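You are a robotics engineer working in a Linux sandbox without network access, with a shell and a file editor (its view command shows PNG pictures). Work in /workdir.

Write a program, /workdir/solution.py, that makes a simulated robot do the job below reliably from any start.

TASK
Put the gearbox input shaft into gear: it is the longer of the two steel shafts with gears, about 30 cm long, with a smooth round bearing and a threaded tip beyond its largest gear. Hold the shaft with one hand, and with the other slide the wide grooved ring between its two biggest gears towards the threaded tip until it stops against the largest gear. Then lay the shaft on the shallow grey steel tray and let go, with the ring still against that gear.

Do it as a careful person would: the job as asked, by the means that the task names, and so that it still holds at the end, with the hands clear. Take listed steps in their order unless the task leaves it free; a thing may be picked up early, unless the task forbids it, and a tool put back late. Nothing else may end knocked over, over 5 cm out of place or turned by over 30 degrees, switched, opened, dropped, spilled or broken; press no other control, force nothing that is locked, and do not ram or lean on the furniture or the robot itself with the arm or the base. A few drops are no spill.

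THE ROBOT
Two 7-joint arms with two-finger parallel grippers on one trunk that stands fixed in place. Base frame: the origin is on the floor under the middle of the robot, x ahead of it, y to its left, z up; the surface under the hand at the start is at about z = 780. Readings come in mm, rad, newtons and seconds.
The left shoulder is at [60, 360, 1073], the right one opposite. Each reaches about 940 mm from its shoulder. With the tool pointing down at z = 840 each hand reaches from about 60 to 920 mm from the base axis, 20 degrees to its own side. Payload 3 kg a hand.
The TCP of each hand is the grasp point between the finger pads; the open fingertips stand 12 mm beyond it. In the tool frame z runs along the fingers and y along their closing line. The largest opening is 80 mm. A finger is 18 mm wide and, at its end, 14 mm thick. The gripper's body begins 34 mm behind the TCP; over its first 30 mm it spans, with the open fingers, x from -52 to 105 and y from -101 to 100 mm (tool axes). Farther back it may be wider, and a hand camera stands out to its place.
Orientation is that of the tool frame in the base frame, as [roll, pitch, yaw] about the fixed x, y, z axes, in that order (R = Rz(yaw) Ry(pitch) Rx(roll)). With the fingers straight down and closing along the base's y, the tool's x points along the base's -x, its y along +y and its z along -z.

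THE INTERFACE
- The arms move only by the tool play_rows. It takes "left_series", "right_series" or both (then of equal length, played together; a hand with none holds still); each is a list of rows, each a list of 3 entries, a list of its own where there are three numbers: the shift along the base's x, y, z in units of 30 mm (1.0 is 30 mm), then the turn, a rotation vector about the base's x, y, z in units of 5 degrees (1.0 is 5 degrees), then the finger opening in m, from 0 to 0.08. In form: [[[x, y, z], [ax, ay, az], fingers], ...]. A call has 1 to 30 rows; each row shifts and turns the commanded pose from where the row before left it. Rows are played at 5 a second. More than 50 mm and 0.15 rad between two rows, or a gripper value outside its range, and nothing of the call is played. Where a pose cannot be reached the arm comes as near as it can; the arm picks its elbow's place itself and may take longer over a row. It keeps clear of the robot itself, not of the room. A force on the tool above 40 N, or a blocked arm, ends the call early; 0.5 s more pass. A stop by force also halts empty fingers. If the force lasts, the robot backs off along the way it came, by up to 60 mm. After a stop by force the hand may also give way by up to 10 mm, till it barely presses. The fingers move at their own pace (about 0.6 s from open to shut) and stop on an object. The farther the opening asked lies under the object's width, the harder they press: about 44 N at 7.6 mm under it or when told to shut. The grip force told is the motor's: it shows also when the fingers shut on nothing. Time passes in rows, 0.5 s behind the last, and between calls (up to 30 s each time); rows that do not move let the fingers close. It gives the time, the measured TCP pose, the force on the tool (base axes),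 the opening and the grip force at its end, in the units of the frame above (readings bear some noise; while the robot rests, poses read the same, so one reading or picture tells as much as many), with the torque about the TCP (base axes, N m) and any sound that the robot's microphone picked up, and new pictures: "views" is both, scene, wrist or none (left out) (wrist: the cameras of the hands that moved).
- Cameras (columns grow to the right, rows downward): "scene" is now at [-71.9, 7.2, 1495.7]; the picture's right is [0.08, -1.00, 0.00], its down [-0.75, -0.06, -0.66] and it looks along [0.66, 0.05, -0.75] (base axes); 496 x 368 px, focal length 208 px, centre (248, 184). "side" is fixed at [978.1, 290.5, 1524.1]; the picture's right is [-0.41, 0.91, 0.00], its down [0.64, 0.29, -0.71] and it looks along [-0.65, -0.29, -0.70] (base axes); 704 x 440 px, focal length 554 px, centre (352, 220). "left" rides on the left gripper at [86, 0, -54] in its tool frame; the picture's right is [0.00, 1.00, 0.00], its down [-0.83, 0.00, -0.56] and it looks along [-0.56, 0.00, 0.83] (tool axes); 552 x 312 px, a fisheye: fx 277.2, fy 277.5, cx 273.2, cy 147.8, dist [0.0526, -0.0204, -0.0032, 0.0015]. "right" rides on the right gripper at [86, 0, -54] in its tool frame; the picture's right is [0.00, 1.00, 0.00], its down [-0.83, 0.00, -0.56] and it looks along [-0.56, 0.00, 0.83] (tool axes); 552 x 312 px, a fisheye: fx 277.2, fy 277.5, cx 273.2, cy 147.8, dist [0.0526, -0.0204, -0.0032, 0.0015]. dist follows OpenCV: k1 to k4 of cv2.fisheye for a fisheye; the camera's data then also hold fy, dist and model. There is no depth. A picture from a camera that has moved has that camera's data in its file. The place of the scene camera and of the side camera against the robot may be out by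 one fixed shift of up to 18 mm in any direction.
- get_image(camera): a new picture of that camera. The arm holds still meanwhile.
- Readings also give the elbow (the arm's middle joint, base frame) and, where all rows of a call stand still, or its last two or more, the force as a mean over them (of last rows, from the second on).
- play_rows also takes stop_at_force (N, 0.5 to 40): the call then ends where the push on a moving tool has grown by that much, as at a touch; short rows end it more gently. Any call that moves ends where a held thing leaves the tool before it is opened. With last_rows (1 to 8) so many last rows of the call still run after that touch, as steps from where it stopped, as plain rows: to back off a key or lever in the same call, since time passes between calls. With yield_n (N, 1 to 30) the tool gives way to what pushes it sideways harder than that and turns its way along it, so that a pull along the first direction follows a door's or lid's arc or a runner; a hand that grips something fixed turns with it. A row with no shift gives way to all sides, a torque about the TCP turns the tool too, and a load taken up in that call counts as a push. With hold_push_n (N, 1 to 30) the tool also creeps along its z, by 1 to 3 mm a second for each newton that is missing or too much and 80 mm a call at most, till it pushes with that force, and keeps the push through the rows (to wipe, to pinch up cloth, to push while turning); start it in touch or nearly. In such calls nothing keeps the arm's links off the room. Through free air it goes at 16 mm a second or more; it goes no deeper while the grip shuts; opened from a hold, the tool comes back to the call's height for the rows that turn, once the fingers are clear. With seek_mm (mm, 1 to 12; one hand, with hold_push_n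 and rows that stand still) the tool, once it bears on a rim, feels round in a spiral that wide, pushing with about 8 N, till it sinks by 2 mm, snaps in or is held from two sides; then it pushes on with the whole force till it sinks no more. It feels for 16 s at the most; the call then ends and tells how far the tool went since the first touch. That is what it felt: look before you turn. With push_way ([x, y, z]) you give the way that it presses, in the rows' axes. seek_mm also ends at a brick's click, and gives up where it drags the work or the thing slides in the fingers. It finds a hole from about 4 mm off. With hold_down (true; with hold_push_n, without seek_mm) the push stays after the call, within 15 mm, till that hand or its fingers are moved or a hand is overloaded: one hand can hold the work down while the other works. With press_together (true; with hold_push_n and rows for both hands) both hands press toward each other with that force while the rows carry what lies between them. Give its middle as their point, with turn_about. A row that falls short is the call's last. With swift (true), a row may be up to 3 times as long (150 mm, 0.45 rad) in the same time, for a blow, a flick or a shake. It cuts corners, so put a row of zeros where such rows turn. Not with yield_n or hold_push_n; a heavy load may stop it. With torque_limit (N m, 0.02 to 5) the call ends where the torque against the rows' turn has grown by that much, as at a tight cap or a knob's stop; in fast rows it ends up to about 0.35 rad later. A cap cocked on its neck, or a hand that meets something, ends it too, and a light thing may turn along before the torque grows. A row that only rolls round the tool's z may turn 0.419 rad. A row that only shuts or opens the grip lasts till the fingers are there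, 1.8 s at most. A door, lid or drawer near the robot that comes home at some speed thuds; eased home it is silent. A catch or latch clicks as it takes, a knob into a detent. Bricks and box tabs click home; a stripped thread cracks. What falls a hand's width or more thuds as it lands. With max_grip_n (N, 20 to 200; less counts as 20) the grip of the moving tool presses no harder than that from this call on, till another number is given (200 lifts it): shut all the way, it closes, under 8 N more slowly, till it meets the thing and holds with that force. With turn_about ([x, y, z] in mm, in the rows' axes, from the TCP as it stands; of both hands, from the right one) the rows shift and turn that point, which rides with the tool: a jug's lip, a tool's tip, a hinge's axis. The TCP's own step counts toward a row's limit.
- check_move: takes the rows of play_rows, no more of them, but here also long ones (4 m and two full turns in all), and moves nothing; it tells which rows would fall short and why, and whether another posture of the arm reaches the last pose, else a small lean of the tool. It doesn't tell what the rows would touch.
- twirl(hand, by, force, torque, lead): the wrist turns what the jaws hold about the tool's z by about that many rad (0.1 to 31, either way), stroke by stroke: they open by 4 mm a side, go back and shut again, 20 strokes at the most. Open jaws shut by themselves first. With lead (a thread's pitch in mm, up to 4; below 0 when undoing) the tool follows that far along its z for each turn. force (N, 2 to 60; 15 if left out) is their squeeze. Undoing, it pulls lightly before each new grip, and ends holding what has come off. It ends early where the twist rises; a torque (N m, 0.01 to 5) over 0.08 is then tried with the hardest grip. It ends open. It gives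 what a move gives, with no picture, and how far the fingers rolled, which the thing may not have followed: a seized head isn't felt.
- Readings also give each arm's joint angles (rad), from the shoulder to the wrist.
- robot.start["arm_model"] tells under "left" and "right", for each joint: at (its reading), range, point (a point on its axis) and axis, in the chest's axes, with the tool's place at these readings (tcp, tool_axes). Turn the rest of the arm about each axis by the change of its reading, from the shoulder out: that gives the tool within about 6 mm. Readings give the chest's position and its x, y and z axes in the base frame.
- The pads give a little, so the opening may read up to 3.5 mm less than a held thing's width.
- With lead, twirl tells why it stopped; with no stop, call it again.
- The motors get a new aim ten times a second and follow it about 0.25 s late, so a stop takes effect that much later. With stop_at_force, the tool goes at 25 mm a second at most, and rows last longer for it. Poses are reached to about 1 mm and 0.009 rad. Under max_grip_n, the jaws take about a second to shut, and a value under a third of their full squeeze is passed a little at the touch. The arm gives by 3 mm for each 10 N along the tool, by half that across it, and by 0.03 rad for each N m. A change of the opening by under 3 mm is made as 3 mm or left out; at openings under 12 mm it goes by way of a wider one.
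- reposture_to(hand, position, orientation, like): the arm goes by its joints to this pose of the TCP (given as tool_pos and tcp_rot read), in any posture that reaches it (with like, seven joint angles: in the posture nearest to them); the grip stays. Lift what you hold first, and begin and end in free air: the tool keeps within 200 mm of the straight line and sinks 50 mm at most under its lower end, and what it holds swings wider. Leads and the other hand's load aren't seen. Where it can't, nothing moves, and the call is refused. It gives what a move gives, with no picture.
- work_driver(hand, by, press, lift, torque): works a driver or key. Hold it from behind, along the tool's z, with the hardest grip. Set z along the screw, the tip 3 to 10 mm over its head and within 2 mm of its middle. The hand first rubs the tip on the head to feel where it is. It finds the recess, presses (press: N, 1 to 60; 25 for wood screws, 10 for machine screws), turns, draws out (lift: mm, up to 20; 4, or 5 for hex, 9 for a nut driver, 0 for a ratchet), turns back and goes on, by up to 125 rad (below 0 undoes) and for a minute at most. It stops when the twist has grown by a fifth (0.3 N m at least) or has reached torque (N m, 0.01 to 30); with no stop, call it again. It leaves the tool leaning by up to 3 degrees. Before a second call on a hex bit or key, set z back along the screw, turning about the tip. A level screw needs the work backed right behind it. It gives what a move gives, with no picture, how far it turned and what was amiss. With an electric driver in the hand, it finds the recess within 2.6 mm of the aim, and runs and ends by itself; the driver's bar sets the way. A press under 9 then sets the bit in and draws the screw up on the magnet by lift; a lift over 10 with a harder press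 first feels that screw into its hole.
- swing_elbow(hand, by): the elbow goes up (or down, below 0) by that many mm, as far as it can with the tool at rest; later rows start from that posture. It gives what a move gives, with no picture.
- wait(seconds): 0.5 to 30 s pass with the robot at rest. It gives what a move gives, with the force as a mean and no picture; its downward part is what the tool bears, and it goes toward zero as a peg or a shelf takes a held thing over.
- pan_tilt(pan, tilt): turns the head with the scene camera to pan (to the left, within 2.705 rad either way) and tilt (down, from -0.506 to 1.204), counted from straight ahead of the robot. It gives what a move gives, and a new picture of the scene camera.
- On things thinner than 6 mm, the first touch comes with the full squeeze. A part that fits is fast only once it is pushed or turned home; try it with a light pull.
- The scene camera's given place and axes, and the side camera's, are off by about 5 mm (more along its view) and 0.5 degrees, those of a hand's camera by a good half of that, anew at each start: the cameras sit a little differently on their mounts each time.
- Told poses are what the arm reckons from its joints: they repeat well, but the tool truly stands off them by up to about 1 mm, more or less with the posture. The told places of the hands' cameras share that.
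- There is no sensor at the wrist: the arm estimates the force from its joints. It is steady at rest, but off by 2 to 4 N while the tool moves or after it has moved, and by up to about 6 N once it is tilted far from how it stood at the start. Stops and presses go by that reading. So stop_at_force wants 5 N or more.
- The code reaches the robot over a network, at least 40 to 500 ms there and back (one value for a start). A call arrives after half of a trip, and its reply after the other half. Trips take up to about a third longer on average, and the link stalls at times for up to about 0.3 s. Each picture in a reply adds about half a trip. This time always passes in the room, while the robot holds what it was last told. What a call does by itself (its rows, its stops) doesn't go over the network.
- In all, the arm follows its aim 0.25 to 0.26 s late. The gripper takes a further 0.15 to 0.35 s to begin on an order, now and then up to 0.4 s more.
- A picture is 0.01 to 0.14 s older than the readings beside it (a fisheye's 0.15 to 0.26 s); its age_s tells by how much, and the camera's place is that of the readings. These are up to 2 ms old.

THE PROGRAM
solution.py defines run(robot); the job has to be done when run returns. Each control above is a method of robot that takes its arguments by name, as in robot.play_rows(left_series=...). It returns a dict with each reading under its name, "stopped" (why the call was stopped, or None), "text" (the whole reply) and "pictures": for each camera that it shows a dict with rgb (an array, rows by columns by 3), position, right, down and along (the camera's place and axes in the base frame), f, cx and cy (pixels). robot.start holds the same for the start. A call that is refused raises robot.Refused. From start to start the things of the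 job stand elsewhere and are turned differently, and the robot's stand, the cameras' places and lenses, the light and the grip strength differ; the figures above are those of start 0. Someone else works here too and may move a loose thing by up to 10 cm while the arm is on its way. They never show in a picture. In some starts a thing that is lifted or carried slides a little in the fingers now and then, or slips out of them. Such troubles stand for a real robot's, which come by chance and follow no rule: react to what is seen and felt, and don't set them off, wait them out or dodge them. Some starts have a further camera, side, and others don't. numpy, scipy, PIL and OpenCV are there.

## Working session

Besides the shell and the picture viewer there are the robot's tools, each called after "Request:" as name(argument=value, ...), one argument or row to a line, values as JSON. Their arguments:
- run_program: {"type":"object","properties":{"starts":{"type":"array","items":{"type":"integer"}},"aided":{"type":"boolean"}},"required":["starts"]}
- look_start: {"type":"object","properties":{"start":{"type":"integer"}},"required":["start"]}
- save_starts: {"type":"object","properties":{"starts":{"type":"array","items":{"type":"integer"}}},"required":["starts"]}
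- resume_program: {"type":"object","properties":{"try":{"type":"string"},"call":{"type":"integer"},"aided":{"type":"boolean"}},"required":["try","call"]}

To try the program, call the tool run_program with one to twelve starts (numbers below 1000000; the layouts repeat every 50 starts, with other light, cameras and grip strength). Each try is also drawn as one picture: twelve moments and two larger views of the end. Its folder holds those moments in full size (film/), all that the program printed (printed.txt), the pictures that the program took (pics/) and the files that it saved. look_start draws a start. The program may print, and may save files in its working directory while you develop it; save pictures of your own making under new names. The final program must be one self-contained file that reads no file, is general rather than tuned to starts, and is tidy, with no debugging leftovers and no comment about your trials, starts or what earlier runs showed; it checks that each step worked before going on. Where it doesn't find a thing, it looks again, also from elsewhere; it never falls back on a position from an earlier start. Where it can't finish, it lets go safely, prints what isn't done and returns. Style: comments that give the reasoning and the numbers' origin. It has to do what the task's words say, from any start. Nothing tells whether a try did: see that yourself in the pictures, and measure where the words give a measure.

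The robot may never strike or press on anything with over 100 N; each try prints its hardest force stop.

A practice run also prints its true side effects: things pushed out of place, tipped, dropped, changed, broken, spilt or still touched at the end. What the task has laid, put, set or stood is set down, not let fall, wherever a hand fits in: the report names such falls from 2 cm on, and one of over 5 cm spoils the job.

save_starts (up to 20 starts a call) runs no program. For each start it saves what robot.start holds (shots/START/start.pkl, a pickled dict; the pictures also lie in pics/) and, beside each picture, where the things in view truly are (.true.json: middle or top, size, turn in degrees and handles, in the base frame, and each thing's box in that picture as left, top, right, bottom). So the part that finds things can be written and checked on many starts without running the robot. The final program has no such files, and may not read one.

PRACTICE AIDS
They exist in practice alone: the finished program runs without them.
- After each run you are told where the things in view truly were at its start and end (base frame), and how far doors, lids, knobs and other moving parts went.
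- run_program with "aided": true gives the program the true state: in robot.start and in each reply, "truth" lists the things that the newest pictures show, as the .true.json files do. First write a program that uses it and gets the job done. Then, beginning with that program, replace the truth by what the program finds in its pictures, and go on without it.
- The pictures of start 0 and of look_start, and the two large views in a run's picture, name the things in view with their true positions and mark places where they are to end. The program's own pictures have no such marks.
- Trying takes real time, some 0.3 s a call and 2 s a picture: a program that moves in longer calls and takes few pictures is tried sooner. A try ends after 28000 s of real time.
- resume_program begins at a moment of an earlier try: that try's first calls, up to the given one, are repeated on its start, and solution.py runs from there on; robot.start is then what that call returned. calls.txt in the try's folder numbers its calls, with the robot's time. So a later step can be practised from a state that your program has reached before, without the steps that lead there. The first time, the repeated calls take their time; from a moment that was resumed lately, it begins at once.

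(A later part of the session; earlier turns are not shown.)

```bash
cd /workdir/dev; for f in v6.py v8.py v10.py v11.py v12.py sheet.py tags.py; do echo "--- $f"; cat $f; done; cat ../runs/020_start57/trace.txt | cut -c1-330
```

```text
--- v6.py
exec(open('/workdir/dev/data.py').read()); exec(open('/workdir/dev/p_vision.py').read())
import time
from multiprocessing import Pool
np.set_printoptions(precision=1,suppress=True,linewidth=200)
what=sys.argv[1]; tag=sys.argv[2]
C=[c for c in cases() if tag in c['tag'] and c['run']!='016_start31'][::int(sys.argv[3])]
def one(c):
    t0=time.time(); out=''
    for p,cam in zip(c['pics'],c['cams']):
        if what=='shaft':
            F=shaft_fits(View(p)); D=[f[0].distance(c['shaft']) for f in F]; good=[d<30 for d in D]
        else:
            F=tray_fits(View(p)); D=[np.linalg.norm(f[0].centre-c['tray'].centre)+2*abs(wrap(f[0].yaw-c['tray'].yaw,180)) for f in F]; good=[d<20 for d in D]
        g=[(f[1],i,d) for i,(f,d,k) in enumerate(zip(F,D,good)) if k]; b=[(f[1],d) for f,d,k in zip(F,D,good) if not k]
        out+=f" | {cam[0]} "+("good %.2f #%d d%.0f"%max(g) if g else 'none           ')+(" bad %.2f d%.0f"%max(b) if b else '')
    return f"{c['run'][4:]:8} {c['tag'][5:12]} t{c['shaft'].tilt:.0f}{out} {time.time()-t0:.1f}s"
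with Pool(2) as P:
    for l in P.imap(one,C): print(l,flush=True)
--- v8.py
exec(open('/workdir/dev/data.py').read()); exec(open('/workdir/dev/p_vision.py').read())
from multiprocessing import Pool
C=[c for c in cases() if c['run']!='016_start31']
S=[(c,c['pics'][0]) for c in C if 'look_at' in c['tag']][::5]
S+=[(c,c['pics'][int(c['shaft'].centre[1]<0)]) for c in C if 'survey' in c['tag']][::2]
def one(a):
    c,p=a; v=View(p)
    e=shaft_edges(UP*1000); T=Shaft(0,0,3.5).frame; e=Edges(e.points@T.T,e.tangents,e.weights)
    pl=v.best_places(e,H,np.arange(0,360,4),20)
    r=[i for i,(x,y) in enumerate(pl) if Shaft(np.r_[x[:2],820],y,c['shaft'].tilt).distance(c['shaft'])<22]
    return r[0] if r else 99
H=820.
for cfg in sys.argv[1:]:
    exec(cfg)
    with Pool(2) as P: print(cfg,P.map(one,S),flush=True)
--- v10.py
exec(open('/workdir/dev/data.py').read()); exec(open('/workdir/dev/p_vision.py').read())
np.set_printoptions(precision=1,suppress=True,linewidth=200)
C=[c for c in cases() if c['run']!='016_start31']
for name,S in (('close',[(c,c['pics'][0]) for c in C if 'look_at' in c['tag'] and c['shaft'].tilt<6]),('survey',[(c,c['pics'][0]) for c in C if 'find_shaft/survey' in c['tag']]),('oblique',[(c,c['pics'][1]) for c in C if 'find_shaft/survey' in c['tag'] and c['tray'].centre[1]<270])):
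    TRAY_OUTLINES=[(3.5,-2),(-1.5,-1),(-1,-26)]; TRAY_CORNER=14
    V=[View(p) for c,p in S]; F=[v.fit(c['tray'],tray_edges,4) for v,(c,p) in zip(V,S)]
    E=np.array([np.r_[f[0].centre-c['tray'].centre,wrap(f[0].yaw-c['tray'].yaw,180)] for f,(c,p) in zip(F,S)]); print(name,len(S),E.mean(0),E.std(0),np.abs(E).max(0),np.percentile([f[1] for f in F],[0,50,100])*100)
    def sc():
        e=tray_edges(); return np.mean([(v.directions(t.centre+e.points@t.frame.T,0.7)*v.expected(t.centre+e.points@t.frame.T,e.tangents@t.frame.T).conj()).real.mean() for v,(t,_) in zip(V,F)])
    for z in (-1,-26):
        o=[]
        for g in np.arange(-8,8.1,1): TRAY_OUTLINES=[(g,z)]; o.append(sc())
        print(z,np.round(np.array(o)*100).astype(int))
    o=[]
    for TRAY_CORNER in (8,10,12,14,16,18): TRAY_OUTLINES=[(3.5,-2),(-1.5,-1)]; o.append(sc())
    print('corner',np.array(o)*100)
--- v11.py
exec(open('/workdir/dev/data.py').read()); exec(open('/workdir/dev/p_vision.py').read())
from multiprocessing import Pool
np.set_printoptions(precision=0,suppress=True,linewidth=200)
C=[c for c in cases() if c['run']!='016_start31' and (c['run']>'018' or 0)]
rng=np.random.default_rng(0)
def hov(c):
    out=''
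    for p,cam in zip(c['pics'],c['cams']):
        v=View(p); E=lambda eye:shaft_edges(eye,c['travel'])
        s,sc=v.fit(c['shaft'],E,4); d=s.centre-c['shaft'].centre; al=d@v.along
        bad=[]
        for k in range(8):
            a=k*np.pi/4; r=rng.uniform(18,60); g=c['shaft'].moved(r*np.cos(a),r*np.sin(a),0); s2,sc2=v.fit(g,E,4); d2=s2.centre-g.centre
            if np.linalg.norm(d2-(d2@v.along)*v.along)<9 and abs(d2@v.along)<18: bad.append(sc2)
        out+=f" | {cam[0]} {sc:.2f} along {al:+3.0f} lat {np.linalg.norm(d-al*v.along):.0f} yaw {s.yaw-c['shaft'].yaw:+.1f} bad {max(bad,default=0):.2f}"
    return f"{c['run'][4:]:8} {c['tag'][:5]}{out}"
def tra(c):
    out=''
    for p,cam in zip(c['pics'],c['cams']):
        v=View(p)
        s,sc=v.fit(c['tray'],tray_edges,4); d=s.centre-c['tray'].centre; al=d@v.along
        bad=[]
        for k in range(8):
            a=k*np.pi/4; r=rng.uniform(20,100); g=c['tray'].moved(r*np.cos(a),r*np.sin(a),0); s2,sc2=v.fit(g,tray_edges,4); d2=s2.centre-g.centre
            if np.linalg.norm(d2-(d2@v.along)*v.along)<12 and abs(d2@v.along)<18: bad.append(sc2)
        t,ts=max(tray_fits(v),key=lambda f:f[1])
        out+=f" | {cam[0]} {sc:.2f} along {al:+3.0f} lat {np.linalg.norm(d-al*v.along):2.0f} bad {max(bad,default=0):.2f} search {ts:.2f} d{np.linalg.norm(t.centre-c['tray'].centre):3.0f}"
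    return f"{c['run'][4:]:8} {out}"
with Pool(2) as P:
    for l in P.imap(hov,[c for c in C if 'hover' in c['tag']]): print(l)
    for l in P.imap(tra,[c for c in C if c['tag']=='carry_to_tray/picture']): print(l)
--- v12.py
exec(open('/workdir/dev/data.py').read()); exec(open('/workdir/dev/p_vision.py').read())
from multiprocessing import Pool
np.set_printoptions(precision=0,suppress=True,linewidth=250)
C=[c for c in cases() if c['run']!='016_start31' and 'look_at' in c['tag']]
def one(c):
    v=View(c['pics'][0]); s,sc=v.fit(c['shaft'],shaft_edges,5)
    fits=[v.fit(s,lambda e:shaft_edges(e,t),5,BLURS[-1:]) for t in (-5,0,5)]
    s=max(fits,key=lambda f:f[1])[0]
    eye=(v.eye-s.centre)@s.frame; A=np.arctan2(eye[2],eye[1])+np.linspace(-0.8,0.8,33); S=np.arange(-24,24.,1)[:,None]
    P=np.stack(np.broadcast_arrays(S,33*np.cos(A),33*np.sin(A)),-1)
    rgb=sample(v.rgb,v.project(s.centre+P@s.frame.T)).mean(1)+10
    y=np.log(rgb[:,:2].mean(1)/rgb[:,2]); y-=np.median(y[18:31])
    L=y[(S[:,0]>-16)&(S[:,0]<-10)].mean(); R=y[(S[:,0]>10)&(S[:,0]<15)].mean()
    return c['travel'],L,R,fits[2][1]-fits[1][1],fits[1][1]-fits[0][1],max(f[1] for f in fits),y,err(s,c['shaft'],v)
def err(s,t,v):
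    s=s._replace(centre=s.centre+v.along*(t.centre[2]-s.centre[2])/v.along[2])
    return np.r_[(s.centre-t.centre)@t.frame,wrap(s.yaw-t.yaw),s.tilt-t.tilt]
with Pool(2) as P: R=P.map(one,C)
for tr in (0,5):
    Q=[r for r in R if r[0]==tr]; print(tr,len(Q))
    for k,n in ((1,'L'),(2,'R'),(3,'5-0'),(4,'0--5'),(5,'score')): print('  ',n,np.round(np.percentile([q[k] for q in Q],[0,10,50,90,100]),3).tolist())
    print('   ratio',np.round(np.percentile([q[2]/q[1] for q in Q],[0,10,50,90,100]),2).tolist())
    print(np.mean([q[6] for q in Q],0)*100)
E=np.array([r[7] for r in R]); print(np.round(E.mean(0),2).tolist(),np.round(E.std(0),2).tolist(),np.round(np.abs(E).max(0),2).tolist())
--- sheet.py
import pickle,cv2,numpy as np,sys
L=pickle.load(open(sys.argv[1]+'/log.pkl','rb')); tags=sys.argv[2].split(','); cams=sys.argv[3].split(',') if len(sys.argv)>3 else ['left','right']
ims=[]
for t,r in L:
    for c,p in r.get('pictures',{}).items():
        if c in cams and (tags==['all'] or t in tags):
            im=cv2.resize(p['rgb'][...,::-1].copy(),(552,312)); cv2.putText(im,f'{t} {c}',(4,16),0,0.55,(0,255,255),1); ims.append(im)
while len(ims)%3: ims.append(ims[0]*0)
cv2.imwrite('my/z.png',np.vstack([np.hstack(ims[i:i+3]) for i in range(0,len(ims),3)]))
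--- tags.py
import pickle,sys
for d in sys.argv[1:]:
    L=pickle.load(open(d+'/log.pkl','rb'))
    print(d,[(t,list(r['pictures'])) for t,r in L])
1 find_shaft/survey/park/swing t2.1 l[449.6, 430.5, 1100.5] F[-0.5, 0.5, 0.9] w80.0/0.0 j[-0.17, -0.49, -0.01, 2.48, -0.0, 1.15, -0.79]
2 find_shaft/survey/park/swing t4.3 r[450.1, -430.0, 1100.3] F[-0.7, 1.8, 1.3] w80.0/0.1 j[-0.16, -0.49, -0.01, 2.48, -0.0, 1.14, -0.78]
3 find_shaft/survey/swing t6.4 l[509.8, 250.1, 1150.1] F[-0.7, 0.9, 0.6] w80.0/0.0 j[0.26, -0.08, -0.05, 1.91, 0.07, 1.65, 0.2]
4 find_shaft/survey/picture T [446.0, -102.0, 820.0] [-0.99, 0.02, 0.12] 0.0 [567.0, 262.0] -99.0
5 find_shaft/survey/swing t8.7 r[509.5, -249.6, 1149.7] F[0.9, -0.1, -0.5] w80.0/0.1 j[0.25, -0.08, -0.04, 1.92, 0.06, 1.65, 0.2]
6 find_shaft/survey/picture T [446.0, -102.0, 820.0] [-0.99, 0.02, 0.12] 0.0 [567.0, 262.0] -99.0
7 find_shaft/look_at/park/swing t10.9 l[449.4, 430.1, 1100.5] F[-1.1, 0.0, 0.9] w80.0/0.0 j[-0.16, -0.49, -0.01, 2.49, -0.01, 1.14, -0.78]
8 find_shaft/look_at/park/swing t13.1 r[450.3, -430.6, 1100.3] F[0.2, 2.0, 0.7] w80.0/0.1 j[-0.16, -0.49, -0.01, 2.48, -0.01, 1.14, -0.78]
9 find_shaft/look_at/swing t15.6 r[466.0, -95.8, 955.4] F[-1.5, 1.8, 1.2] w80.0/0.0 j[0.21, 0.1, 0.45, 2.25, -0.36, 1.06, -0.66]
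10 find_shaft/look_at/picture T [446.0, -102.0, 820.0] [-0.99, 0.02, 0.12] 0.0 [567.0, 262.0] -99.0
11 shift_ring/hover/park/swing t17.4 r[449.8, -431.7, 1100.0] F[-0.1, 0.5, 0.1] w80.0/0.1 j[-0.15, -0.49, -0.03, 2.49, -0.01, 1.14, -0.78]
12 shift_ring/hover/swing t21.2 l[367.7, -10.6, 979.4] F[-2.1, 0.2, 0.9] w80.0/0.0 j[0.87, -0.14, 0.05, 2.56, -0.62, 0.55, 1.4]
13 shift_ring/hover/swing t24.7 r[476.6, -193.4, 975.5] F[-1.0, -1.2, 0.6] w80.0/0.0 j[0.28, -0.01, 0.06, 2.31, 0.11, 1.13, -2.85]
14 shift_ring/hover/can_reach/can_follow every row is in reach
15 shift_ring/hover/move/follow t27.6 l[367.6, -100.2, 914.7] F[-0.7, 1.1, -0.9] w80.0/0.1 j[0.9, 0.2, 0.1, 2.3, -0.7, 0.5, 1.6] r[477.5, -102.3, 910.6] F[-0.4, -2.4, -0.3] w80.0/0.1 j[0.4, 0.2, 0.1, 2.2, 0.1, 1.0, -2.7]
16 shift_ring/hover/picture T [446.0, -102.0, 820.0] [-0.99, 0.02, 0.12] 0.0 [567.0, 262.0] -99.0
17 shift_ring/hover/picture T [446.0, -102.0, 820.0] [-0.99, 0.02, 0.12] 0.0 [567.0, 262.0] -99.0
18 shift_ring/hover/move/follow t29.2 l[367.6, -100.8, 889.0] F[-1.1, 0.3, 0.8] w80.0/0.1 j[0.9, 0.3, 0.1, 2.3, -0.8, 0.5, 1.7] r[477.0, -101.9, 884.7] F[-0.6, -0.2, 0.5] w80.0/0.0 j[0.4, 0.2, 0.1, 2.2, 0.1, 0.9, -2.7]
19 shift_ring/approach/follow t32.6 l[367.1, -100.9, 829.3] F[-1.2, 0.4, -0.4] w80.0/0.1 j[1.0, 0.4, 0.0, 2.3, -1.0, 0.4, 1.8]
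20 shift_ring/grip/set_fingers/follow t35.0 l[367.2, -101.0, 829.6] F[-3.3, -0.5, -0.7] w26.4/41.1 j[1.0, 0.4, 0.0, 2.3, -1.0, 0.4, 1.8]
21 shift_ring/shift/follow t36.4 l[367.9, -100.4, 832.1] F[-2.1, -0.3, -10.9] w26.4/41.2 j[0.9, 0.4, 0.0, 2.3, -1.0, 0.4, 1.8]
22 shift_ring/approach/follow t39.8 r[477.3, -103.2, 827.5] F[0.8, -1.0, 0.3] w80.0/0.0 j[0.4, 0.4, 0.1, 2.2, 0.2, 0.8, -2.7]
23 shift_ring/grip/set_fingers/follow t42.0 r[477.1, -102.3, 827.5] F[2.0, 3.0, 0.8] w63.8/41.0 j[0.4, 0.4, 0.1, 2.2, 0.2, 0.8, -2.7]
24 shift_ring/set_fingers/follow t44.4 r[477.2, -102.2, 827.5] F[0.2, -1.3, 0.7] w70.8/0.1 j[0.4, 0.4, 0.1, 2.2, 0.2, 0.8, -2.7]
25 shift_ring/push_ring/shift/follow t46.0 r[474.2, -103.5, 827.8] F[0.6, 0.1, 0.3] w70.8/0.1 j[0.4, 0.4, 0.1, 2.3, 0.2, 0.8, -2.7]
26 shift_ring/push_ring/shift/follow t47.6 r[470.9, -103.5, 828.4] F[0.3, -0.4, 0.9] w70.8/0.0 j[0.4, 0.4, 0.1, 2.3, 0.2, 0.8, -2.7]
27 shift_ring/push_ring/shift/follow t49.2 r[468.3, -103.4, 829.3] F[2.0, -0.8, -0.7] w70.8/0.0 j[0.4, 0.3, 0.1, 2.3, 0.2, 0.8, -2.7]
28 shift_ring/push_ring/shift/follow t50.8 r[466.9, -103.2, 829.3] F[7.8, -0.3, -1.3] w70.8/0.0 j[0.4, 0.3, 0.1, 2.3, 0.2, 0.8, -2.7]
29 shift_ring/push_ring/shift/follow t52.4 r[465.7, -103.3, 830.4] F[10.6, -0.1, -1.7] w70.8/0.1 j[0.4, 0.3, 0.1, 2.3, 0.2, 0.8, -2.7]
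30 shift_ring/push_ring/shift/follow t54.3 r[460.4, -103.3, 830.5] F[5.8, 0.2, -1.0] w70.8/0.1 j[0.3, 0.3, 0.2, 2.3, 0.1, 0.8, -2.7] heard: click
31 shift_ring/push_ring/shift/follow t56.4 r[460.3, -103.9, 831.6] F[11.2, 0.2, -2.5] w70.8/0.0 j[0.1, 0.4, 0.4, 2.3, -0.0, 0.8, -2.6]
32 shift_ring/push_ring/shift/follow t58.5 r[458.7, -104.0, 831.8] F[14.6, 0.8, -3.4] w70.8/0.0 j[-0.2, 0.4, 0.7, 2.3, -0.2, 0.8, -2.5]
33 shift_ring/push_ring/shift/follow t60.4 r[457.0, -103.9, 832.6] F[20.2, -1.2, -4.1] w70.8/0.1 j[-0.3, 0.4, 0.8, 2.3, -0.2, 0.8, -2.4]
34 shift_ring/push_ring/shift/follow t62.4 r[462.5, -103.5, 829.7] F[-2.1, -1.0, 0.2] w70.8/0.0 j[-0.2, 0.5, 0.8, 2.3, -0.2, 0.8, -2.4]
35 shift_ring/let_go/set_down/shift/follow t63.8 l[367.5, -100.7, 831.3] F[-3.5, -1.6, -8.7] w26.1/40.9 j[1.0, 0.4, 0.0, 2.3, -1.0, 0.4, 1.8]
36 shift_ring/let_go/set_down/shift/follow t65.2 l[367.1, -100.8, 830.0] F[-4.1, -0.5, -6.3] w26.1/40.8 j[1.0, 0.4, 0.0, 2.3, -1.0, 0.4, 1.8]
37 shift_ring/let_go/set_down/shift/follow t66.6 l[367.1, -101.0, 830.0] F[-5.9, 0.6, -0.7] w26.1/40.7 j[1.0, 0.4, 0.0, 2.3, -1.0, 0.4, 1.8]
38 shift_ring/let_go/set_down/shift/follow t68.0 l[367.1, -101.2, 830.0] F[-6.1, 1.5, 3.9] w26.1/40.9 j[1.0, 0.4, 0.0, 2.3, -1.0, 0.4, 1.8]
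39 shift_ring/let_go/set_fingers/follow t71.4 l[367.1, -101.3, 830.0] F[-0.7, -0.8, 0.4] w50.2/0.0 j[1.0, 0.4, 0.0, 2.3, -1.0, 0.4, 1.8] r[462.7, -103.5, 829.7] F[-1.7, -0.8, -0.3] w79.8/0.0 j[-0.2, 0.5, 0.8, 2.3, -0.2, 0.8, -2.4]
40 shift_ring/let_go/shift/follow t73.6 l[367.3, -101.2, 887.2] F[-0.7, -0.1, -0.1] w50.2/0.1 j[0.9, 0.3, 0.1, 2.3, -0.8, 0.5, 1.7] r[462.8, -103.9, 889.6] F[0.5, -0.4, -1.2] w79.8/0.0 j[-0.3, 0.3, 0.9, 2.3, -0.1, 0.9, -2.5]
41 shift_ring/let_go/shift/follow t75.6 l[367.4, -100.4, 949.9] F[-0.2, -0.3, 0.5] w80.0/0.0 j[0.9, 0.1, 0.1, 2.3, -0.7, 0.6, 1.6] r[462.6, -104.0, 949.4] F[0.4, -1.1, -0.2] w79.8/0.1 j[-0.4, 0.2, 0.9, 2.3, 0.0, 1.1, -2.6]
42 find_shaft/look_at/park/shift/follow t77.4 l[366.9, 19.3, 979.6] F[-1.4, -0.6, 1.0] w80.0/0.1 j[0.8, -0.2, 0.1, 2.6, -0.6, 0.5, 1.4] r[462.4, -223.1, 979.7] F[-0.4, 1.1, -0.3] w79.8/0.1 j[-0.5, -0.1, 0.8, 2.4, 0.2, 1.1, -3.0]
43 find_shaft/look_at/park/swing t81.0 l[450.0, 430.2, 1099.8] F[-0.4, 1.7, -0.3] w80.0/0.1 j[-0.16, -0.49, -0.01, 2.49, -0.01, 1.14, -0.78]
44 find_shaft/look_at/park/swing t84.9 r[450.0, -430.1, 1100.0] F[-0.6, 1.1, -0.4] w79.8/0.0 j[-0.17, -0.49, -0.0, 2.49, -0.0, 1.14, -0.78]
45 find_shaft/look_at/swing t86.6 r[466.0, -94.5, 954.6] F[0.2, -1.3, 1.6] w79.8/0.0 j[0.2, 0.1, 0.47, 2.24, -0.36, 1.07, -0.65]
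46 find_shaft/look_at/picture T [440.0, -104.0, 820.0] [-0.99, 0.01, 0.12] 5.0 [567.0, 262.0] -99.0
47 find_tray/survey/park/swing t89.3 r[450.5, -428.9, 1100.3] F[0.5, -1.4, -0.4] w79.8/0.1 j[-0.16, -0.49, -0.01, 2.48, -0.01, 1.14, -0.78]
48 find_tray/survey/swing t91.4 l[509.5, 249.4, 1150.2] F[-0.7, 2.4, 1.0] w80.0/0.0 j[0.25, -0.08, -0.04, 1.92, 0.07, 1.65, 0.2]
49 find_tray/survey/picture T [440.0, -104.0, 820.0] [-0.99, 0.01, 0.12] 5.0 [567.0, 262.0] -99.0
50 find_tray/survey/swing t94.4 r[509.9, -249.7, 1150.0] F[1.1, -0.6, -0.1] w79.8/0.1 j[0.27, -0.08, -0.06, 1.91, 0.07, 1.65, 0.21]
51 find_tray/survey/picture T [440.0, -104.0, 820.0] [-0.99, 0.01, 0.12] 5.0 [567.0, 262.0] -99.0
52 carry_to_tray/hover/park/swing t96.7 l[449.4, 430.2, 1100.3] F[-1.0, 0.9, -0.3] w80.0/0.2 j[-0.17, -0.49, -0.01, 2.48, -0.0, 1.15, -0.78]
53 carry_to_tray/hover/park/swing t98.8 r[449.5, -430.0, 1100.5] F[0.6, 0.3, -0.3] w79.8/0.0 j[-0.17, -0.49, -0.01, 2.48, -0.01, 1.15, -0.78]
54 carry_to_tray/hover/swing t102.1 l[366.3, -13.4, 978.6] F[-0.9, 0.1, -0.5] w80.0/0.0 j[0.9, -0.11, 0.01, 2.49, -0.25, 0.65, 1.09]
55 carry_to_tray/hover/swing t105.7 r[617.4, -195.8, 948.7] F[-1.9, -1.8, 0.9] w79.8/0.1 j[0.09, 0.3, 0.19, 1.98, -0.03, 0.98, -2.83]
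56 carry_to_tray/hover/can_reach/can_follow every row is in reach
57 carry_to_tray/hover/move/follow t107.8 l[366.3, -103.4, 913.6] F[0.0, 1.3, 1.0] w80.0/0.0 j[0.9, 0.2, 0.1, 2.3, -0.3, 0.6, 1.3] r[617.7, -105.8, 883.7] F[-1.0, -0.7, 1.1] w79.8/0.0 j[0.2, 0.5, 0.2, 1.9, -0.1, 0.9, -2.7]
58 carry_to_tray/hover/picture T [440.0, -104.0, 820.0] [-0.99, 0.01, 0.12] 5.0 [567.0, 262.0] -99.0
59 carry_to_tray/hover/picture T [440.0, -104.0, 820.0] [-0.99, 0.01, 0.12] 5.0 [567.0, 262.0] -99.0
60 carry_to_tray/hover/move/follow t109.4 l[366.3, -102.8, 888.7] F[-2.2, 0.1, 0.6] w80.0/0.0 j[0.9, 0.3, 0.1, 2.3, -0.3, 0.5, 1.3] r[617.7, -105.6, 857.9] F[0.7, -0.4, -0.3] w79.8/0.0 j[0.2, 0.5, 0.2, 1.9, -0.1, 0.8, -2.7]
61 carry_to_tray/set_fingers/follow t112.0 l[366.3, -102.7, 888.8] F[-2.2, 0.2, 0.5] w66.1/0.2 j[0.9, 0.3, 0.1, 2.3, -0.3, 0.5, 1.3] r[617.7, -105.6, 858.0] F[0.2, 0.8, -0.5] w59.7/0.0 j[0.2, 0.5, 0.2, 1.9, -0.1, 0.8, -2.7]
62 carry_to_tray/approach/follow t115.4 l[366.4, -102.9, 829.5] F[-0.9, -0.1, 0.2] w66.1/0.0 j[1.0, 0.4, 0.0, 2.3, -0.4, 0.4, 1.4] r[618.0, -105.8, 798.0] F[0.0, -0.9, 0.0] w59.7/0.1 j[0.2, 0.7, 0.2, 1.9, -0.1, 0.8, -2.6]
63 carry_to_tray/grip/set_fingers/follow t117.8 l[366.4, -103.5, 829.5] F[-0.8, -1.1, 0.2] w26.4/40.7 j[1.0, 0.4, 0.0, 2.3, -0.4, 0.4, 1.4] r[618.0, -106.0, 798.1] F[0.1, -1.7, 0.3] w18.0/41.1 j[0.2, 0.7, 0.2, 1.9, -0.1, 0.8, -2.6]
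64 carry_to_tray/plan_carry/can_follow every row is in reach
65 carry_to_tray/follow t124.5 l[450.0, 22.0, 828.2] F[-1.6, -1.4, -11.4] w26.1/42.0 j[0.3, 0.4, 0.4, 2.4, -0.4, 0.2, 0.0] r[602.4, -177.3, 831.6] F[2.7, 2.0, -7.3] w18.0/41.3 j[0.2, 0.5, 0.1, 2.1, 0.1, 0.6, -2.0]
66 carry_to_tray/follow t128.3 l[510.5, 70.3, 857.9] F[-0.2, 1.7, -12.7] w26.1/40.9 j[-0.2, 0.4, 0.7, 2.4, -0.3, 0.4, -0.7] r[557.6, -175.6, 858.3] F[0.7, -1.1, 0.2] w0.0/30.5 j[0.3, 0.3, 0.1, 2.3, 0.2, 0.5, -1.6] stopped in row 17 (right hand): the held thing left the tool; the commanded pose is now the measured one
67 set_down/shift/follow t129.7 l[510.9, 70.7, 857.1] F[-2.1, 3.5, -8.6] w26.1/41.1 j[-0.2, 0.4, 0.7, 2.4, -0.3, 0.4, -0.7]
68 set_down/shift/follow t131.1 l[511.0, 71.2, 855.5] F[-2.7, 4.1, -8.4] w26.1/41.3 j[-0.2, 0.4, 0.7, 2.4, -0.3, 0.4, -0.7]
69 set_down/shift/follow t132.5 l[510.7, 71.5, 853.1] F[-2.3, 6.0, -7.9] w26.1/41.2 j[-0.2, 0.4, 0.7, 2.4, -0.3, 0.4, -0.7]
70 set_down/shift/follow t133.9 l[510.1, 71.3, 851.5] F[-1.5, 5.9, -8.5] w26.1/40.9 j[-0.2, 0.4, 0.7, 2.4, -0.3, 0.4, -0.7]
71 set_down/shift/follow t135.3 l[510.5, 71.2, 849.2] F[-1.3, 3.2, -8.5] w26.1/41.2 j[-0.2, 0.4, 0.7, 2.4, -0.3, 0.4, -0.7]
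72 set_down/shift/follow t136.7 l[510.5, 71.3, 847.1] F[-1.5, 4.9, -7.7] w26.1/40.7 j[-0.2, 0.4, 0.7, 2.4, -0.3, 0.3, -0.7]
73 set_down/shift/follow t138.1 l[511.0, 71.2, 845.4] F[-1.8, 5.0, -7.8] w26.1/40.9 j[-0.2, 0.4, 0.7, 2.4, -0.3, 0.3, -0.7]
74 set_down/shift/follow t139.5 l[510.7, 71.3, 843.2] F[-1.9, 2.9, -8.9] w26.1/40.9 j[-0.2, 0.4, 0.7, 2.4, -0.3, 0.3, -0.7]
75 set_down/shift/follow t140.9 l[510.7, 71.3, 840.8] F[-1.5, 3.9, -8.0] w26.1/41.1 j[-0.2, 0.4, 0.7, 2.4, -0.3, 0.3, -0.7]
76 set_down/shift/follow t142.3 l[510.8, 71.4, 839.1] F[-1.7, 5.2, -6.7] w26.1/41.2 j[-0.2, 0.4, 0.7, 2.4, -0.3, 0.3, -0.7]
77 set_down/shift/follow t143.7 l[510.4, 71.4, 836.6] F[-1.9, 5.4, -7.4] w26.1/40.5 j[-0.2, 0.4, 0.6, 2.4, -0.3, 0.3, -0.7]
78 set_down/shift/follow t145.1 l[510.6, 71.5, 834.5] F[-2.0, 5.1, -6.7] w26.1/40.7 j[-0.2, 0.4, 0.6, 2.4, -0.3, 0.3, -0.6]
79 set_down/shift/follow t146.5 l[510.8, 71.4, 832.6] F[-2.4, 5.2, -6.8] w26.1/41.4 j[-0.2, 0.5, 0.6, 2.4, -0.3, 0.3, -0.6]
80 set_down/shift/follow t147.9 l[511.0, 71.4, 832.4] F[-3.3, 5.9, -2.8] w26.1/40.9 j[-0.1, 0.5, 0.6, 2.3, -0.3, 0.3, -0.6]
81 set_down/shift/follow t149.3 l[510.8, 71.3, 832.4] F[-3.5, 7.9, 2.3] w26.1/40.6 j[-0.1, 0.5, 0.6, 2.4, -0.3, 0.3, -0.6]
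82 set_fingers/follow t152.7 l[510.6, 71.0, 833.1] F[-1.6, 0.3, 1.5] w50.2/0.0 j[-0.1, 0.4, 0.6, 2.3, -0.3, 0.3, -0.6] r[557.8, -175.8, 858.4] F[-0.8, -1.6, 0.0] w50.5/0.1 j[0.3, 0.3, 0.1, 2.3, 0.2, 0.5, -1.6]
83 shift/follow t154.9 l[510.4, 70.3, 887.3] F[-0.5, 1.1, -0.1] w50.2/0.0 j[-0.3, 0.3, 0.8, 2.4, -0.2, 0.4, -0.7] r[557.2, -176.2, 918.3] F[0.4, -0.3, -1.3] w50.5/0.0 j[0.3, 0.2, 0.0, 2.3, 0.2, 0.7, -1.6]
84 shift/follow t156.9 l[509.7, 70.1, 949.9] F[-2.2, 1.2, 1.0] w80.0/0.1 j[-0.4, 0.1, 1.0, 2.3, 0.1, 0.6, -0.9] r[557.5, -175.7, 950.1] F[-2.8, 0.2, -1.6] w80.0/0.1 j[0.3, 0.1, 0.0, 2.3, 0.2, 0.7, -1.6]
85 find_shaft/look_at/park/shift/follow t158.7 l[510.3, 190.4, 980.9] F[-1.3, 2.1, 2.1] w80.0/0.0 j[-0.5, -0.2, 0.8, 2.5, 0.4, 0.7, -1.4] r[557.4, -296.5, 980.0] F[-0.9, 0.5, -0.5] w80.0/0.0 j[0.2, -0.0, -0.1, 2.3, 0.2, 0.8, -1.8]
86 find_shaft/look_at/park/swing t160.9 l[449.4, 430.5, 1099.6] F[-0.4, 0.8, 0.7] w80.0/0.0 j[-0.17, -0.49, -0.01, 2.49, -0.0, 1.14, -0.78]
87 find_shaft/look_at/park/swing t163.0 r[450.0, -430.0, 1100.2] F[0.6, 1.6, -1.5] w80.0/0.1 j[-0.16, -0.49, -0.01, 2.49, -0.01, 1.14, -0.78]
88 find_shaft/look_at/swing t165.4 r[535.5, -25.3, 996.0] F[-0.1, -0.1, -0.7] w80.0/0.1 j[0.31, 0.38, 0.3, 1.74, 0.03, 1.36, 0.41]
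89 find_shaft/look_at/picture T [522.0, -1.0, 820.0] [-0.2, 0.97, 0.12] 5.0 [567.0, 262.0] -99.0
90 find_shaft/look_at/park/swing t167.9 r[449.4, -430.3, 1100.4] F[-0.7, 1.5, 0.0] w80.0/0.1 j[-0.16, -0.49, -0.01, 2.49, -0.01, 1.14, -0.78]
91 find_shaft/look_at/swing t170.3 r[534.1, -23.5, 954.5] F[-0.1, -1.8, -0.2] w80.0/0.2 j[0.4, 0.42, 0.2, 1.77, 0.05, 1.29, 0.37]
92 find_shaft/look_at/picture T [522.0, -1.0, 820.0] [-0.2, 0.97, 0.12] 5.0 [567.0, 262.0] -99.0
93 find_tray/survey/park/swing t172.8 r[449.4, -430.2, 1099.9] F[0.0, -0.2, -1.0] w80.0/0.0 j[-0.17, -0.49, -0.01, 2.49, -0.0, 1.14, -0.78]
94 find_tray/survey/swing t174.9 l[510.0, 249.7, 1149.6] F[-1.4, 1.7, 0.8] w80.0/0.0 j[0.26, -0.08, -0.05, 1.91, 0.07, 1.65, 0.21]
95 find_tray/survey/picture T [522.0, -1.0, 820.0] [-0.2, 0.97, 0.12] 5.0 [567.0, 262.0] -99.0
96 find_tray/survey/swing t177.3 r[509.8, -250.3, 1150.3] F[-1.7, -1.6, 0.2] w80.0/0.1 j[0.26, -0.08, -0.06, 1.92, 0.07, 1.65, 0.2]
97 find_tray/survey/picture T [522.0, -1.0, 820.0] [-0.2, 0.97, 0.12] 5.0 [567.0, 262.0] -99.0
98 carry_to_tray/hover/park/swing t179.5 l[449.7, 430.0, 1100.0] F[-1.2, 1.3, 1.2] w80.0/0.0 j[-0.17, -0.49, -0.01, 2.48, -0.0, 1.14, -0.78]
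99 carry_to_tray/hover/park/swing t181.7 r[449.7, -430.0, 1099.8] F[1.1, 0.7, 0.3] w80.0/0.0 j[-0.17, -0.49, -0.01, 2.48, -0.0, 1.15, -0.78]
100 carry_to_tray/hover/swing t183.3 l[507.2, 160.9, 978.6] F[-1.8, 1.3, 0.7] w80.0/0.0 j[0.34, -0.08, 0.04, 2.46, 0.26, 0.68, -1.17]
101 carry_to_tray/hover/swing t185.4 r[558.0, -264.8, 948.6] F[0.1, 0.3, 0.9] w80.0/0.1 j[-0.18, 0.06, 0.35, 2.34, 0.14, 0.75, -1.72]
102 carry_to_tray/hover/can_reach/can_follow every row is in reach
103 carry_to_tray/hover/move/follow t187.5 l[507.4, 70.8, 914.6] F[-2.2, 0.0, 0.9] w80.0/0.0 j[0.4, 0.2, 0.1, 2.4, 0.3, 0.5, -1.0] r[557.4, -174.8, 883.9] F[-0.4, -0.3, -0.4] w80.0/0.0 j[-0.1, 0.3, 0.5, 2.3, 0.0, 0.6, -1.5]
104 carry_to_tray/hover/picture T [522.0, -1.0, 820.0] [-0.2, 0.97, 0.12] 5.0 [567.0, 262.0] -99.0
105 carry_to_tray/hover/picture T [522.0, -1.0, 820.0] [-0.2, 0.97, 0.12] 5.0 [567.0, 262.0] -99.0
106 carry_to_tray/hover/move/follow t189.1 l[507.4, 71.2, 889.0] F[-1.7, 0.2, 0.5] w80.0/0.1 j[0.4, 0.2, 0.1, 2.4, 0.3, 0.4, -1.0] r[558.0, -175.2, 858.0] F[0.5, -0.6, 0.5] w80.0/0.0 j[-0.1, 0.3, 0.4, 2.3, -0.0, 0.5, -1.4]
107 carry_to_tray/set_fingers/follow t191.5 l[507.4, 71.2, 889.1] F[-1.7, 0.1, 0.5] w66.1/0.1 j[0.4, 0.2, 0.1, 2.4, 0.3, 0.4, -1.0] r[558.0, -175.3, 858.0] F[0.3, -0.6, 1.5] w60.0/0.0 j[-0.1, 0.3, 0.4, 2.3, -0.0, 0.5, -1.5]
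108 carry_to_tray/approach/follow t195.1 l[507.3, 71.1, 828.9] F[-0.9, 1.9, 0.8] w66.1/0.1 j[0.4, 0.4, 0.2, 2.4, 0.3, 0.3, -1.1] r[558.2, -175.2, 798.7] F[-0.6, 0.1, 0.2] w60.0/0.0 j[-0.0, 0.5, 0.4, 2.3, -0.1, 0.4, -1.4]
109 carry_to_tray/grip/set_fingers/follow t197.7 l[507.4, 71.1, 829.0] F[-0.1, 2.1, 0.8] w26.4/41.3 j[0.4, 0.4, 0.2, 2.4, 0.3, 0.3, -1.1] r[558.3, -175.2, 798.8] F[-0.1, 0.0, -0.2] w18.0/40.9 j[-0.0, 0.5, 0.4, 2.3, -0.1, 0.4, -1.4]
110 carry_to_tray/plan_carry/can_follow every row is in reach
111 carry_to_tray/follow t204.6 l[552.4, 245.5, 858.1] F[-2.6, -1.6, -9.5] w26.4/41.0 j[0.1, 0.2, 0.1, 2.4, 0.4, 0.5, -1.7] r[547.3, -6.0, 856.5] F[0.1, 0.9, -8.8] w18.0/40.7 j[0.2, 0.5, 0.4, 2.1, -0.0, 0.5, -1.0]
112 carry_to_tray/follow t207.3 l[580.6, 348.6, 857.8] F[-0.3, 0.6, -8.4] w26.1/41.0 j[-0.0, 0.3, 0.0, 2.3, 0.3, 0.6, -2.0] r[541.3, 99.5, 856.8] F[-1.6, -3.5, -8.9] w18.0/40.5 j[0.4, 0.6, 0.4, 1.9, -0.1, 0.4, -0.7]
113 carry_to_tray/picture T [569.0, 275.0, 856.0] [0.15, 0.99, 0.01] 5.0 [567.0, 262.0] -99.0
114 carry_to_tray/picture T [568.0, 275.0, 856.0] [0.15, 0.99, 0.01] 5.0 [567.0, 262.0] -99.0
115 carry_to_tray/shift/follow t210.2 l[580.8, 348.3, 826.5] F[1.0, 1.4, -9.3] w26.1/41.0 j[-0.1, 0.4, 0.0, 2.3, 0.3, 0.6, -2.0] r[541.1, 98.8, 826.3] F[0.2, -1.6, -5.7] w18.0/40.7 j[0.4, 0.7, 0.3, 1.9, -0.1, 0.4, -0.7]
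116 carry_to_tray/let_go/set_down/shift/follow t211.6 l[581.2, 348.5, 824.9] F[0.7, 0.8, -8.6] w26.1/41.1 j[-0.1, 0.4, 0.0, 2.3, 0.3, 0.5, -2.0] r[541.1, 99.1, 824.8] F[-0.4, -0.8, -5.7] w18.0/41.0 j[0.4, 0.7, 0.3, 1.9, -0.1, 0.4, -0.7]
117 carry_to_tray/let_go/set_down/shift/follow t213.0 l[581.3, 348.5, 825.2] F[-0.1, 0.3, -2.9] w26.1/40.8 j[-0.0, 0.4, 0.0, 2.3, 0.3, 0.5, -2.0] r[541.0, 99.0, 824.1] F[-0.7, -1.4, 0.7] w18.0/41.1 j[0.4, 0.7, 0.3, 1.9, -0.1, 0.4, -0.7]
118 carry_to_tray/let_go/set_down/shift/follow t214.4 l[581.0, 348.5, 825.1] F[2.1, 1.2, 2.5] w26.1/40.8 j[-0.1, 0.4, 0.0, 2.3, 0.3, 0.5, -2.0] r[541.0, 98.9, 824.1] F[0.6, -0.1, 4.2] w18.0/41.4 j[0.4, 0.7, 0.3, 1.9, -0.1, 0.4, -0.7]
119 carry_to_tray/let_go/set_fingers/follow t217.5 l[580.1, 347.5, 825.4] F[0.2, -0.7, 0.4] w50.2/0.1 j[-0.0, 0.4, 0.0, 2.3, 0.3, 0.5, -2.0] r[540.3, 98.5, 824.3] F[-1.1, -0.8, 1.2] w50.2/0.0 j[0.4, 0.7, 0.4, 1.9, -0.1, 0.4, -0.7]
120 carry_to_tray/let_go/shift/follow t219.7 l[580.5, 347.6, 880.7] F[-0.4, 1.3, 0.3] w50.2/0.2 j[-0.0, 0.2, 0.0, 2.3, 0.3, 0.7, -2.0] r[541.3, 98.8, 881.0] F[0.1, -0.5, -0.1] w50.2/0.0 j[0.4, 0.6, 0.4, 1.9, -0.1, 0.5, -0.7]
121 carry_to_tray/let_go/shift/follow t221.7 l[580.3, 348.0, 949.8] F[-0.1, 1.5, 0.7] w80.0/0.0 j[-0.0, 0.1, 0.0, 2.3, 0.3, 0.8, -1.9] r[541.1, 99.3, 949.4] F[0.9, 0.0, -0.9] w80.0/0.0 j[0.3, 0.4, 0.4, 1.9, -0.0, 0.6, -0.7]
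122 find_shaft/look_at/park/shift/follow t223.5 l[580.3, 468.1, 979.9] F[0.4, 0.2, 0.6] w80.0/0.1 j[-0.2, 0.1, -0.1, 2.2, 0.2, 1.0, -2.1] r[541.3, -20.6, 979.9] F[-0.2, -1.3, -1.9] w80.0/0.1 j[0.1, 0.2, 0.5, 2.2, 0.2, 0.6, -1.0]
123 find_shaft/look_at/park/swing t226.1 l[449.7, 429.6, 1099.7] F[-0.9, 1.0, 0.1] w80.0/0.2 j[-0.17, -0.49, -0.0, 2.49, -0.0, 1.14, -0.79]
124 find_shaft/look_at/park/swing t228.0 r[449.2, -430.9, 1100.2] F[0.7, 0.1, -1.3] w80.0/0.0 j[-0.19, -0.49, 0.01, 2.49, 0.01, 1.14, -0.8]
125 find_shaft/look_at/swing t230.6 l[571.8, 250.1, 995.3] F[0.6, 0.8, 2.1] w80.0/0.2 j[0.2, 0.21, 0.0, 1.95, 0.02, 1.33, 0.04]
126 find_shaft/look_at/picture T [566.0, 275.0, 823.0] [0.14, 0.99, 0.01] 5.0 [567.0, 262.0] -99.0
127 find_shaft/look_at/park/swing t232.9 l[449.1, 430.6, 1100.5] F[-1.0, 0.4, 0.3] w80.0/0.0 j[-0.16, -0.49, -0.02, 2.49, -0.0, 1.14, -0.78]
128 find_shaft/look_at/swing t234.8 l[569.6, 249.7, 960.6] F[0.1, 1.0, 2.3] w80.0/0.0 j[0.19, 0.25, 0.02, 1.99, 0.02, 1.25, 0.06]
129 find_shaft/look_at/picture T [566.0, 275.0, 823.0] [0.14, 0.99, 0.01] 5.0 [567.0, 262.0] -99.0
130 find_tray/survey/park/swing t237.7 l[450.0, 429.9, 1100.2] F[0.3, 1.0, 0.9] w80.0/0.0 j[-0.16, -0.49, -0.01, 2.48, -0.0, 1.14, -0.79]
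131 find_tray/survey/swing t239.8 l[510.3, 249.2, 1149.9] F[-1.1, 1.9, 2.2] w80.0/0.0 j[0.25, -0.08, -0.04, 1.91, 0.07, 1.65, 0.2]
132 find_tray/survey/picture T [566.0, 275.0, 823.0] [0.14, 0.99, 0.01] 5.0 [567.0, 262.0] -99.0
133 find_tray/survey/swing t242.1 r[510.3, -249.9, 1150.2] F[0.6, -3.6, 0.1] w80.0/0.0 j[0.31, -0.08, -0.09, 1.91, 0.06, 1.65, 0.21]
134 find_tray/survey/picture T [566.0, 275.0, 823.0] [0.14, 0.99, 0.01] 5.0 [567.0, 262.0] -99.0
```

View /workdir/start0/pics/000_scene.png

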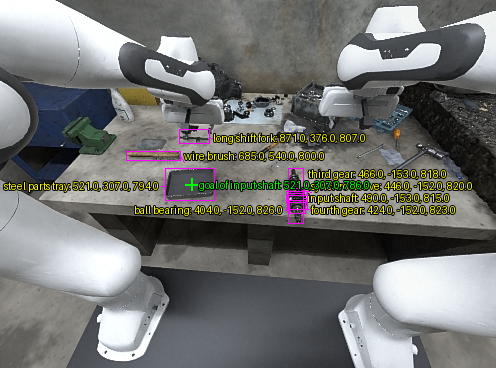

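View /workdir/start0/pics/000_side.png

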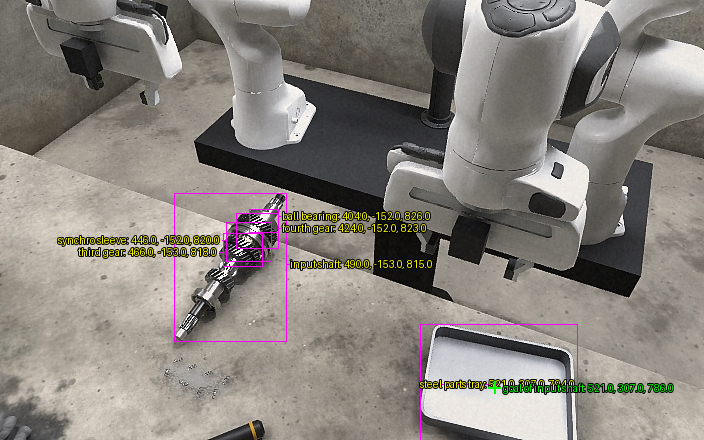

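```bash
cd /workdir; export OMP_NUM_THREADS=1 OPENBLAS_NUM_THREADS=1; python dev/v6.py tray survey 2 | cut -c1-120; python dev/v6.py tray look_at 5 | cut -c1-100
```

```text
start3   shaft/s t7 | l good 0.55 #1 d4 bad 0.29 d652 | r good 0.64 #0 d7 bad 0.18 d674 1.2s
start3   tray/su t1 | l good 0.47 #0 d4 bad 0.29 d642 | r good 0.52 #0 d6 bad 0.22 d496 1.2s
start9   tray/su t7 | l good 0.52 #0 d9 bad 0.34 d355 | r none            bad 0.27 d605 1.0s
start1   shaft/s t7 | l good 0.61 #0 d6 bad 0.35 d77 | r good 0.44 #1 d18 bad 0.36 d83 1.0s
start1   tray/su t1 | l good 0.47 #0 d5 bad 0.42 d78 | r none            bad 0.32 d81 1.1s
start11  tray/su t7 | l good 0.52 #0 d7 bad 0.28 d605 | r good 0.64 #2 d9 bad 0.24 d471 1.0s
start12  shaft/s t7 | l good 0.45 #0 d6 bad 0.30 d370 | r none            bad 0.29 d387 1.0s
start12  tray/su t-4 | l good 0.39 #0 d8 bad 0.26 d281 | r none            bad 0.30 d270 1.1s
start24  shaft/s t7 | l good 0.58 #0 d3 bad 0.28 d120 | r good 0.58 #0 d11 bad 0.31 d481 1.0s
start24  tray/su t-4 | l good 0.52 #0 d3 bad 0.27 d303 | r none            bad 0.26 d304 1.0s
start32  shaft/s t7 | l good 0.59 #0 d6 bad 0.27 d70 | r good 0.66 #1 d8 bad 0.31 d211 1.0s
start32  tray/su t1 | l good 0.52 #0 d8 bad 0.36 d72 | r good 0.55 #0 d7 bad 0.20 d348 1.0s
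start38  tray/su t7 | l good 0.56 #0 d10 bad 0.30 d344 | r none            bad 0.30 d621 1.1s
start6   shaft/s t7 | l good 0.49 #1 d4 bad 0.31 d329 | r none            bad 0.27 d347 1.0s
start6   tray/su t7 | l good 0.49 #1 d4 bad 0.30 d328 | r none            bad 0.30 d604 1.1s
start20  shaft/s t7 | l good 0.48 #0 d4 bad 0.31 d344 | r none            bad 0.31 d602 1.0s
start20  tray/su t1 | l good 0.41 #0 d2 bad 0.27 d229 | r none            bad 0.26 d818 1.1s
start30  tray/su t7 | l good 0.54 #0 d15 bad 0.29 d115 | r none            bad 0.31 d618 1.1s
start31  shaft/s t7 | l good 0.70 #0 d9 bad 0.34 d361 | r none            bad 0.34 d367 1.0s
start31  tray/su t1 | l good 0.60 #0 d7 bad 0.34 d378 | r none            bad 0.35 d373 1.1s
start52  tray/su t7 | l good 0.53 #0 d6 bad 0.21 d409 | r good 0.72 #0 d8 bad 0.23 d522 1.0s
start54  shaft/s t7 | l good 0.57 #0 d9 bad 0.33 d79 | r none            bad 0.28 d1037 1.1s
start54  tray/su t1 | l good 0.54 #0 d8 bad 0.40 d78 | r none            bad 0.43 d70 1.0s
start55  shaft/s t7 | l good 0.72 #0 d7 bad 0.34 d85 | r good 0.54 #0 d10 bad 0.45 d217 1.0s
start55  tray/su t1 | l good 0.58 #1 d8 bad 0.28 d215 | r none            bad 0.21 d650 1.0s
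start57  tray/su t7 | l good 0.63 #1 d6 bad 0.33 d225 | r good 0.72 #0 d6 bad 0.59 d53 1.0s
start57  tray/su t1 | l good 0.54 #0 d7 bad 0.26 d26 | r good 0.62 #5 d3 bad 0.55 d50 0.9s
start58  tray/su t7 | l good 0.63 #5 d8 bad 0.26 d338 | r good 0.75 #0 d14 bad 0.25 d514 1.0s
start60  shaft/s t7 | l good 0.60 #0 d4 bad 0.29 d218 | r good 0.76 #0 d14 bad 0.25 d660 1.0s
start60  tray/su t1 | l good 0.52 #0 d5 bad 0.23 d185 | r none            bad 0.21 d583 1.1s
start63  tray/su t7 | l good 0.67 #2 d11 bad 0.43 d46 | r good 0.74 #0 d6 bad 0.61 d31 1.1s
start64  shaft/s t7 | l good 0.63 #0 d6 bad 0.25 d226 | r good 0.40 #5 d15 bad 0.22 d579 1.0s
start64  tray/su t1 | l good 0.58 #0 d7 bad 0.30 d331 | r none            bad 0.20 d649 1.2s
start3   shaft/l t7 | r none            bad 0.19 d553 0.6s
start9   shaft/l t1 | l good 0.60 #1 d6 bad 0.25 d219 0.6s
start11  shaft/l t7 | r none            bad 0.24 d586 0.6s
start12  shaft/l t-4 | l good 0.66 #1 d2 bad 0.28 d425 0.5s
start24  shaft/l t-4 | l good 0.55 #0 d8 bad 0.36 d228 0.6s
start38  shaft/l t7 | r none            bad 0.25 d687 0.5s
start6   shaft/l t7 | r none            bad 0.24 d657 0.6s
start20  shaft/l t1 | l good 0.60 #4 d8 bad 0.26 d222 0.5s
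start30  shaft/l t1 | l good 0.53 #1 d8 bad 0.26 d67 0.5s
start52  shaft/l t7 | r none            bad 0.20 d510 0.5s
start54  shaft/l t7 | r none            bad 0.18 d699 0.5s
start55  shaft/l t7 | r none            bad 0.25 d581 0.6s
start57  shaft/l t7 | r none            bad 0.20 d634 0.5s
start58  shaft/l t7 | r none            bad 0.25 d527 0.5s
start60  shaft/l t7 | r none            bad 0.16 d615 0.5s
start63  shaft/l t1 | l good 0.60 #1 d10 bad 0.25 d220 0.5s
start64  shaft/l t1 | l good 0.56 #0 d7 bad 0.25 d54 0.5s
```

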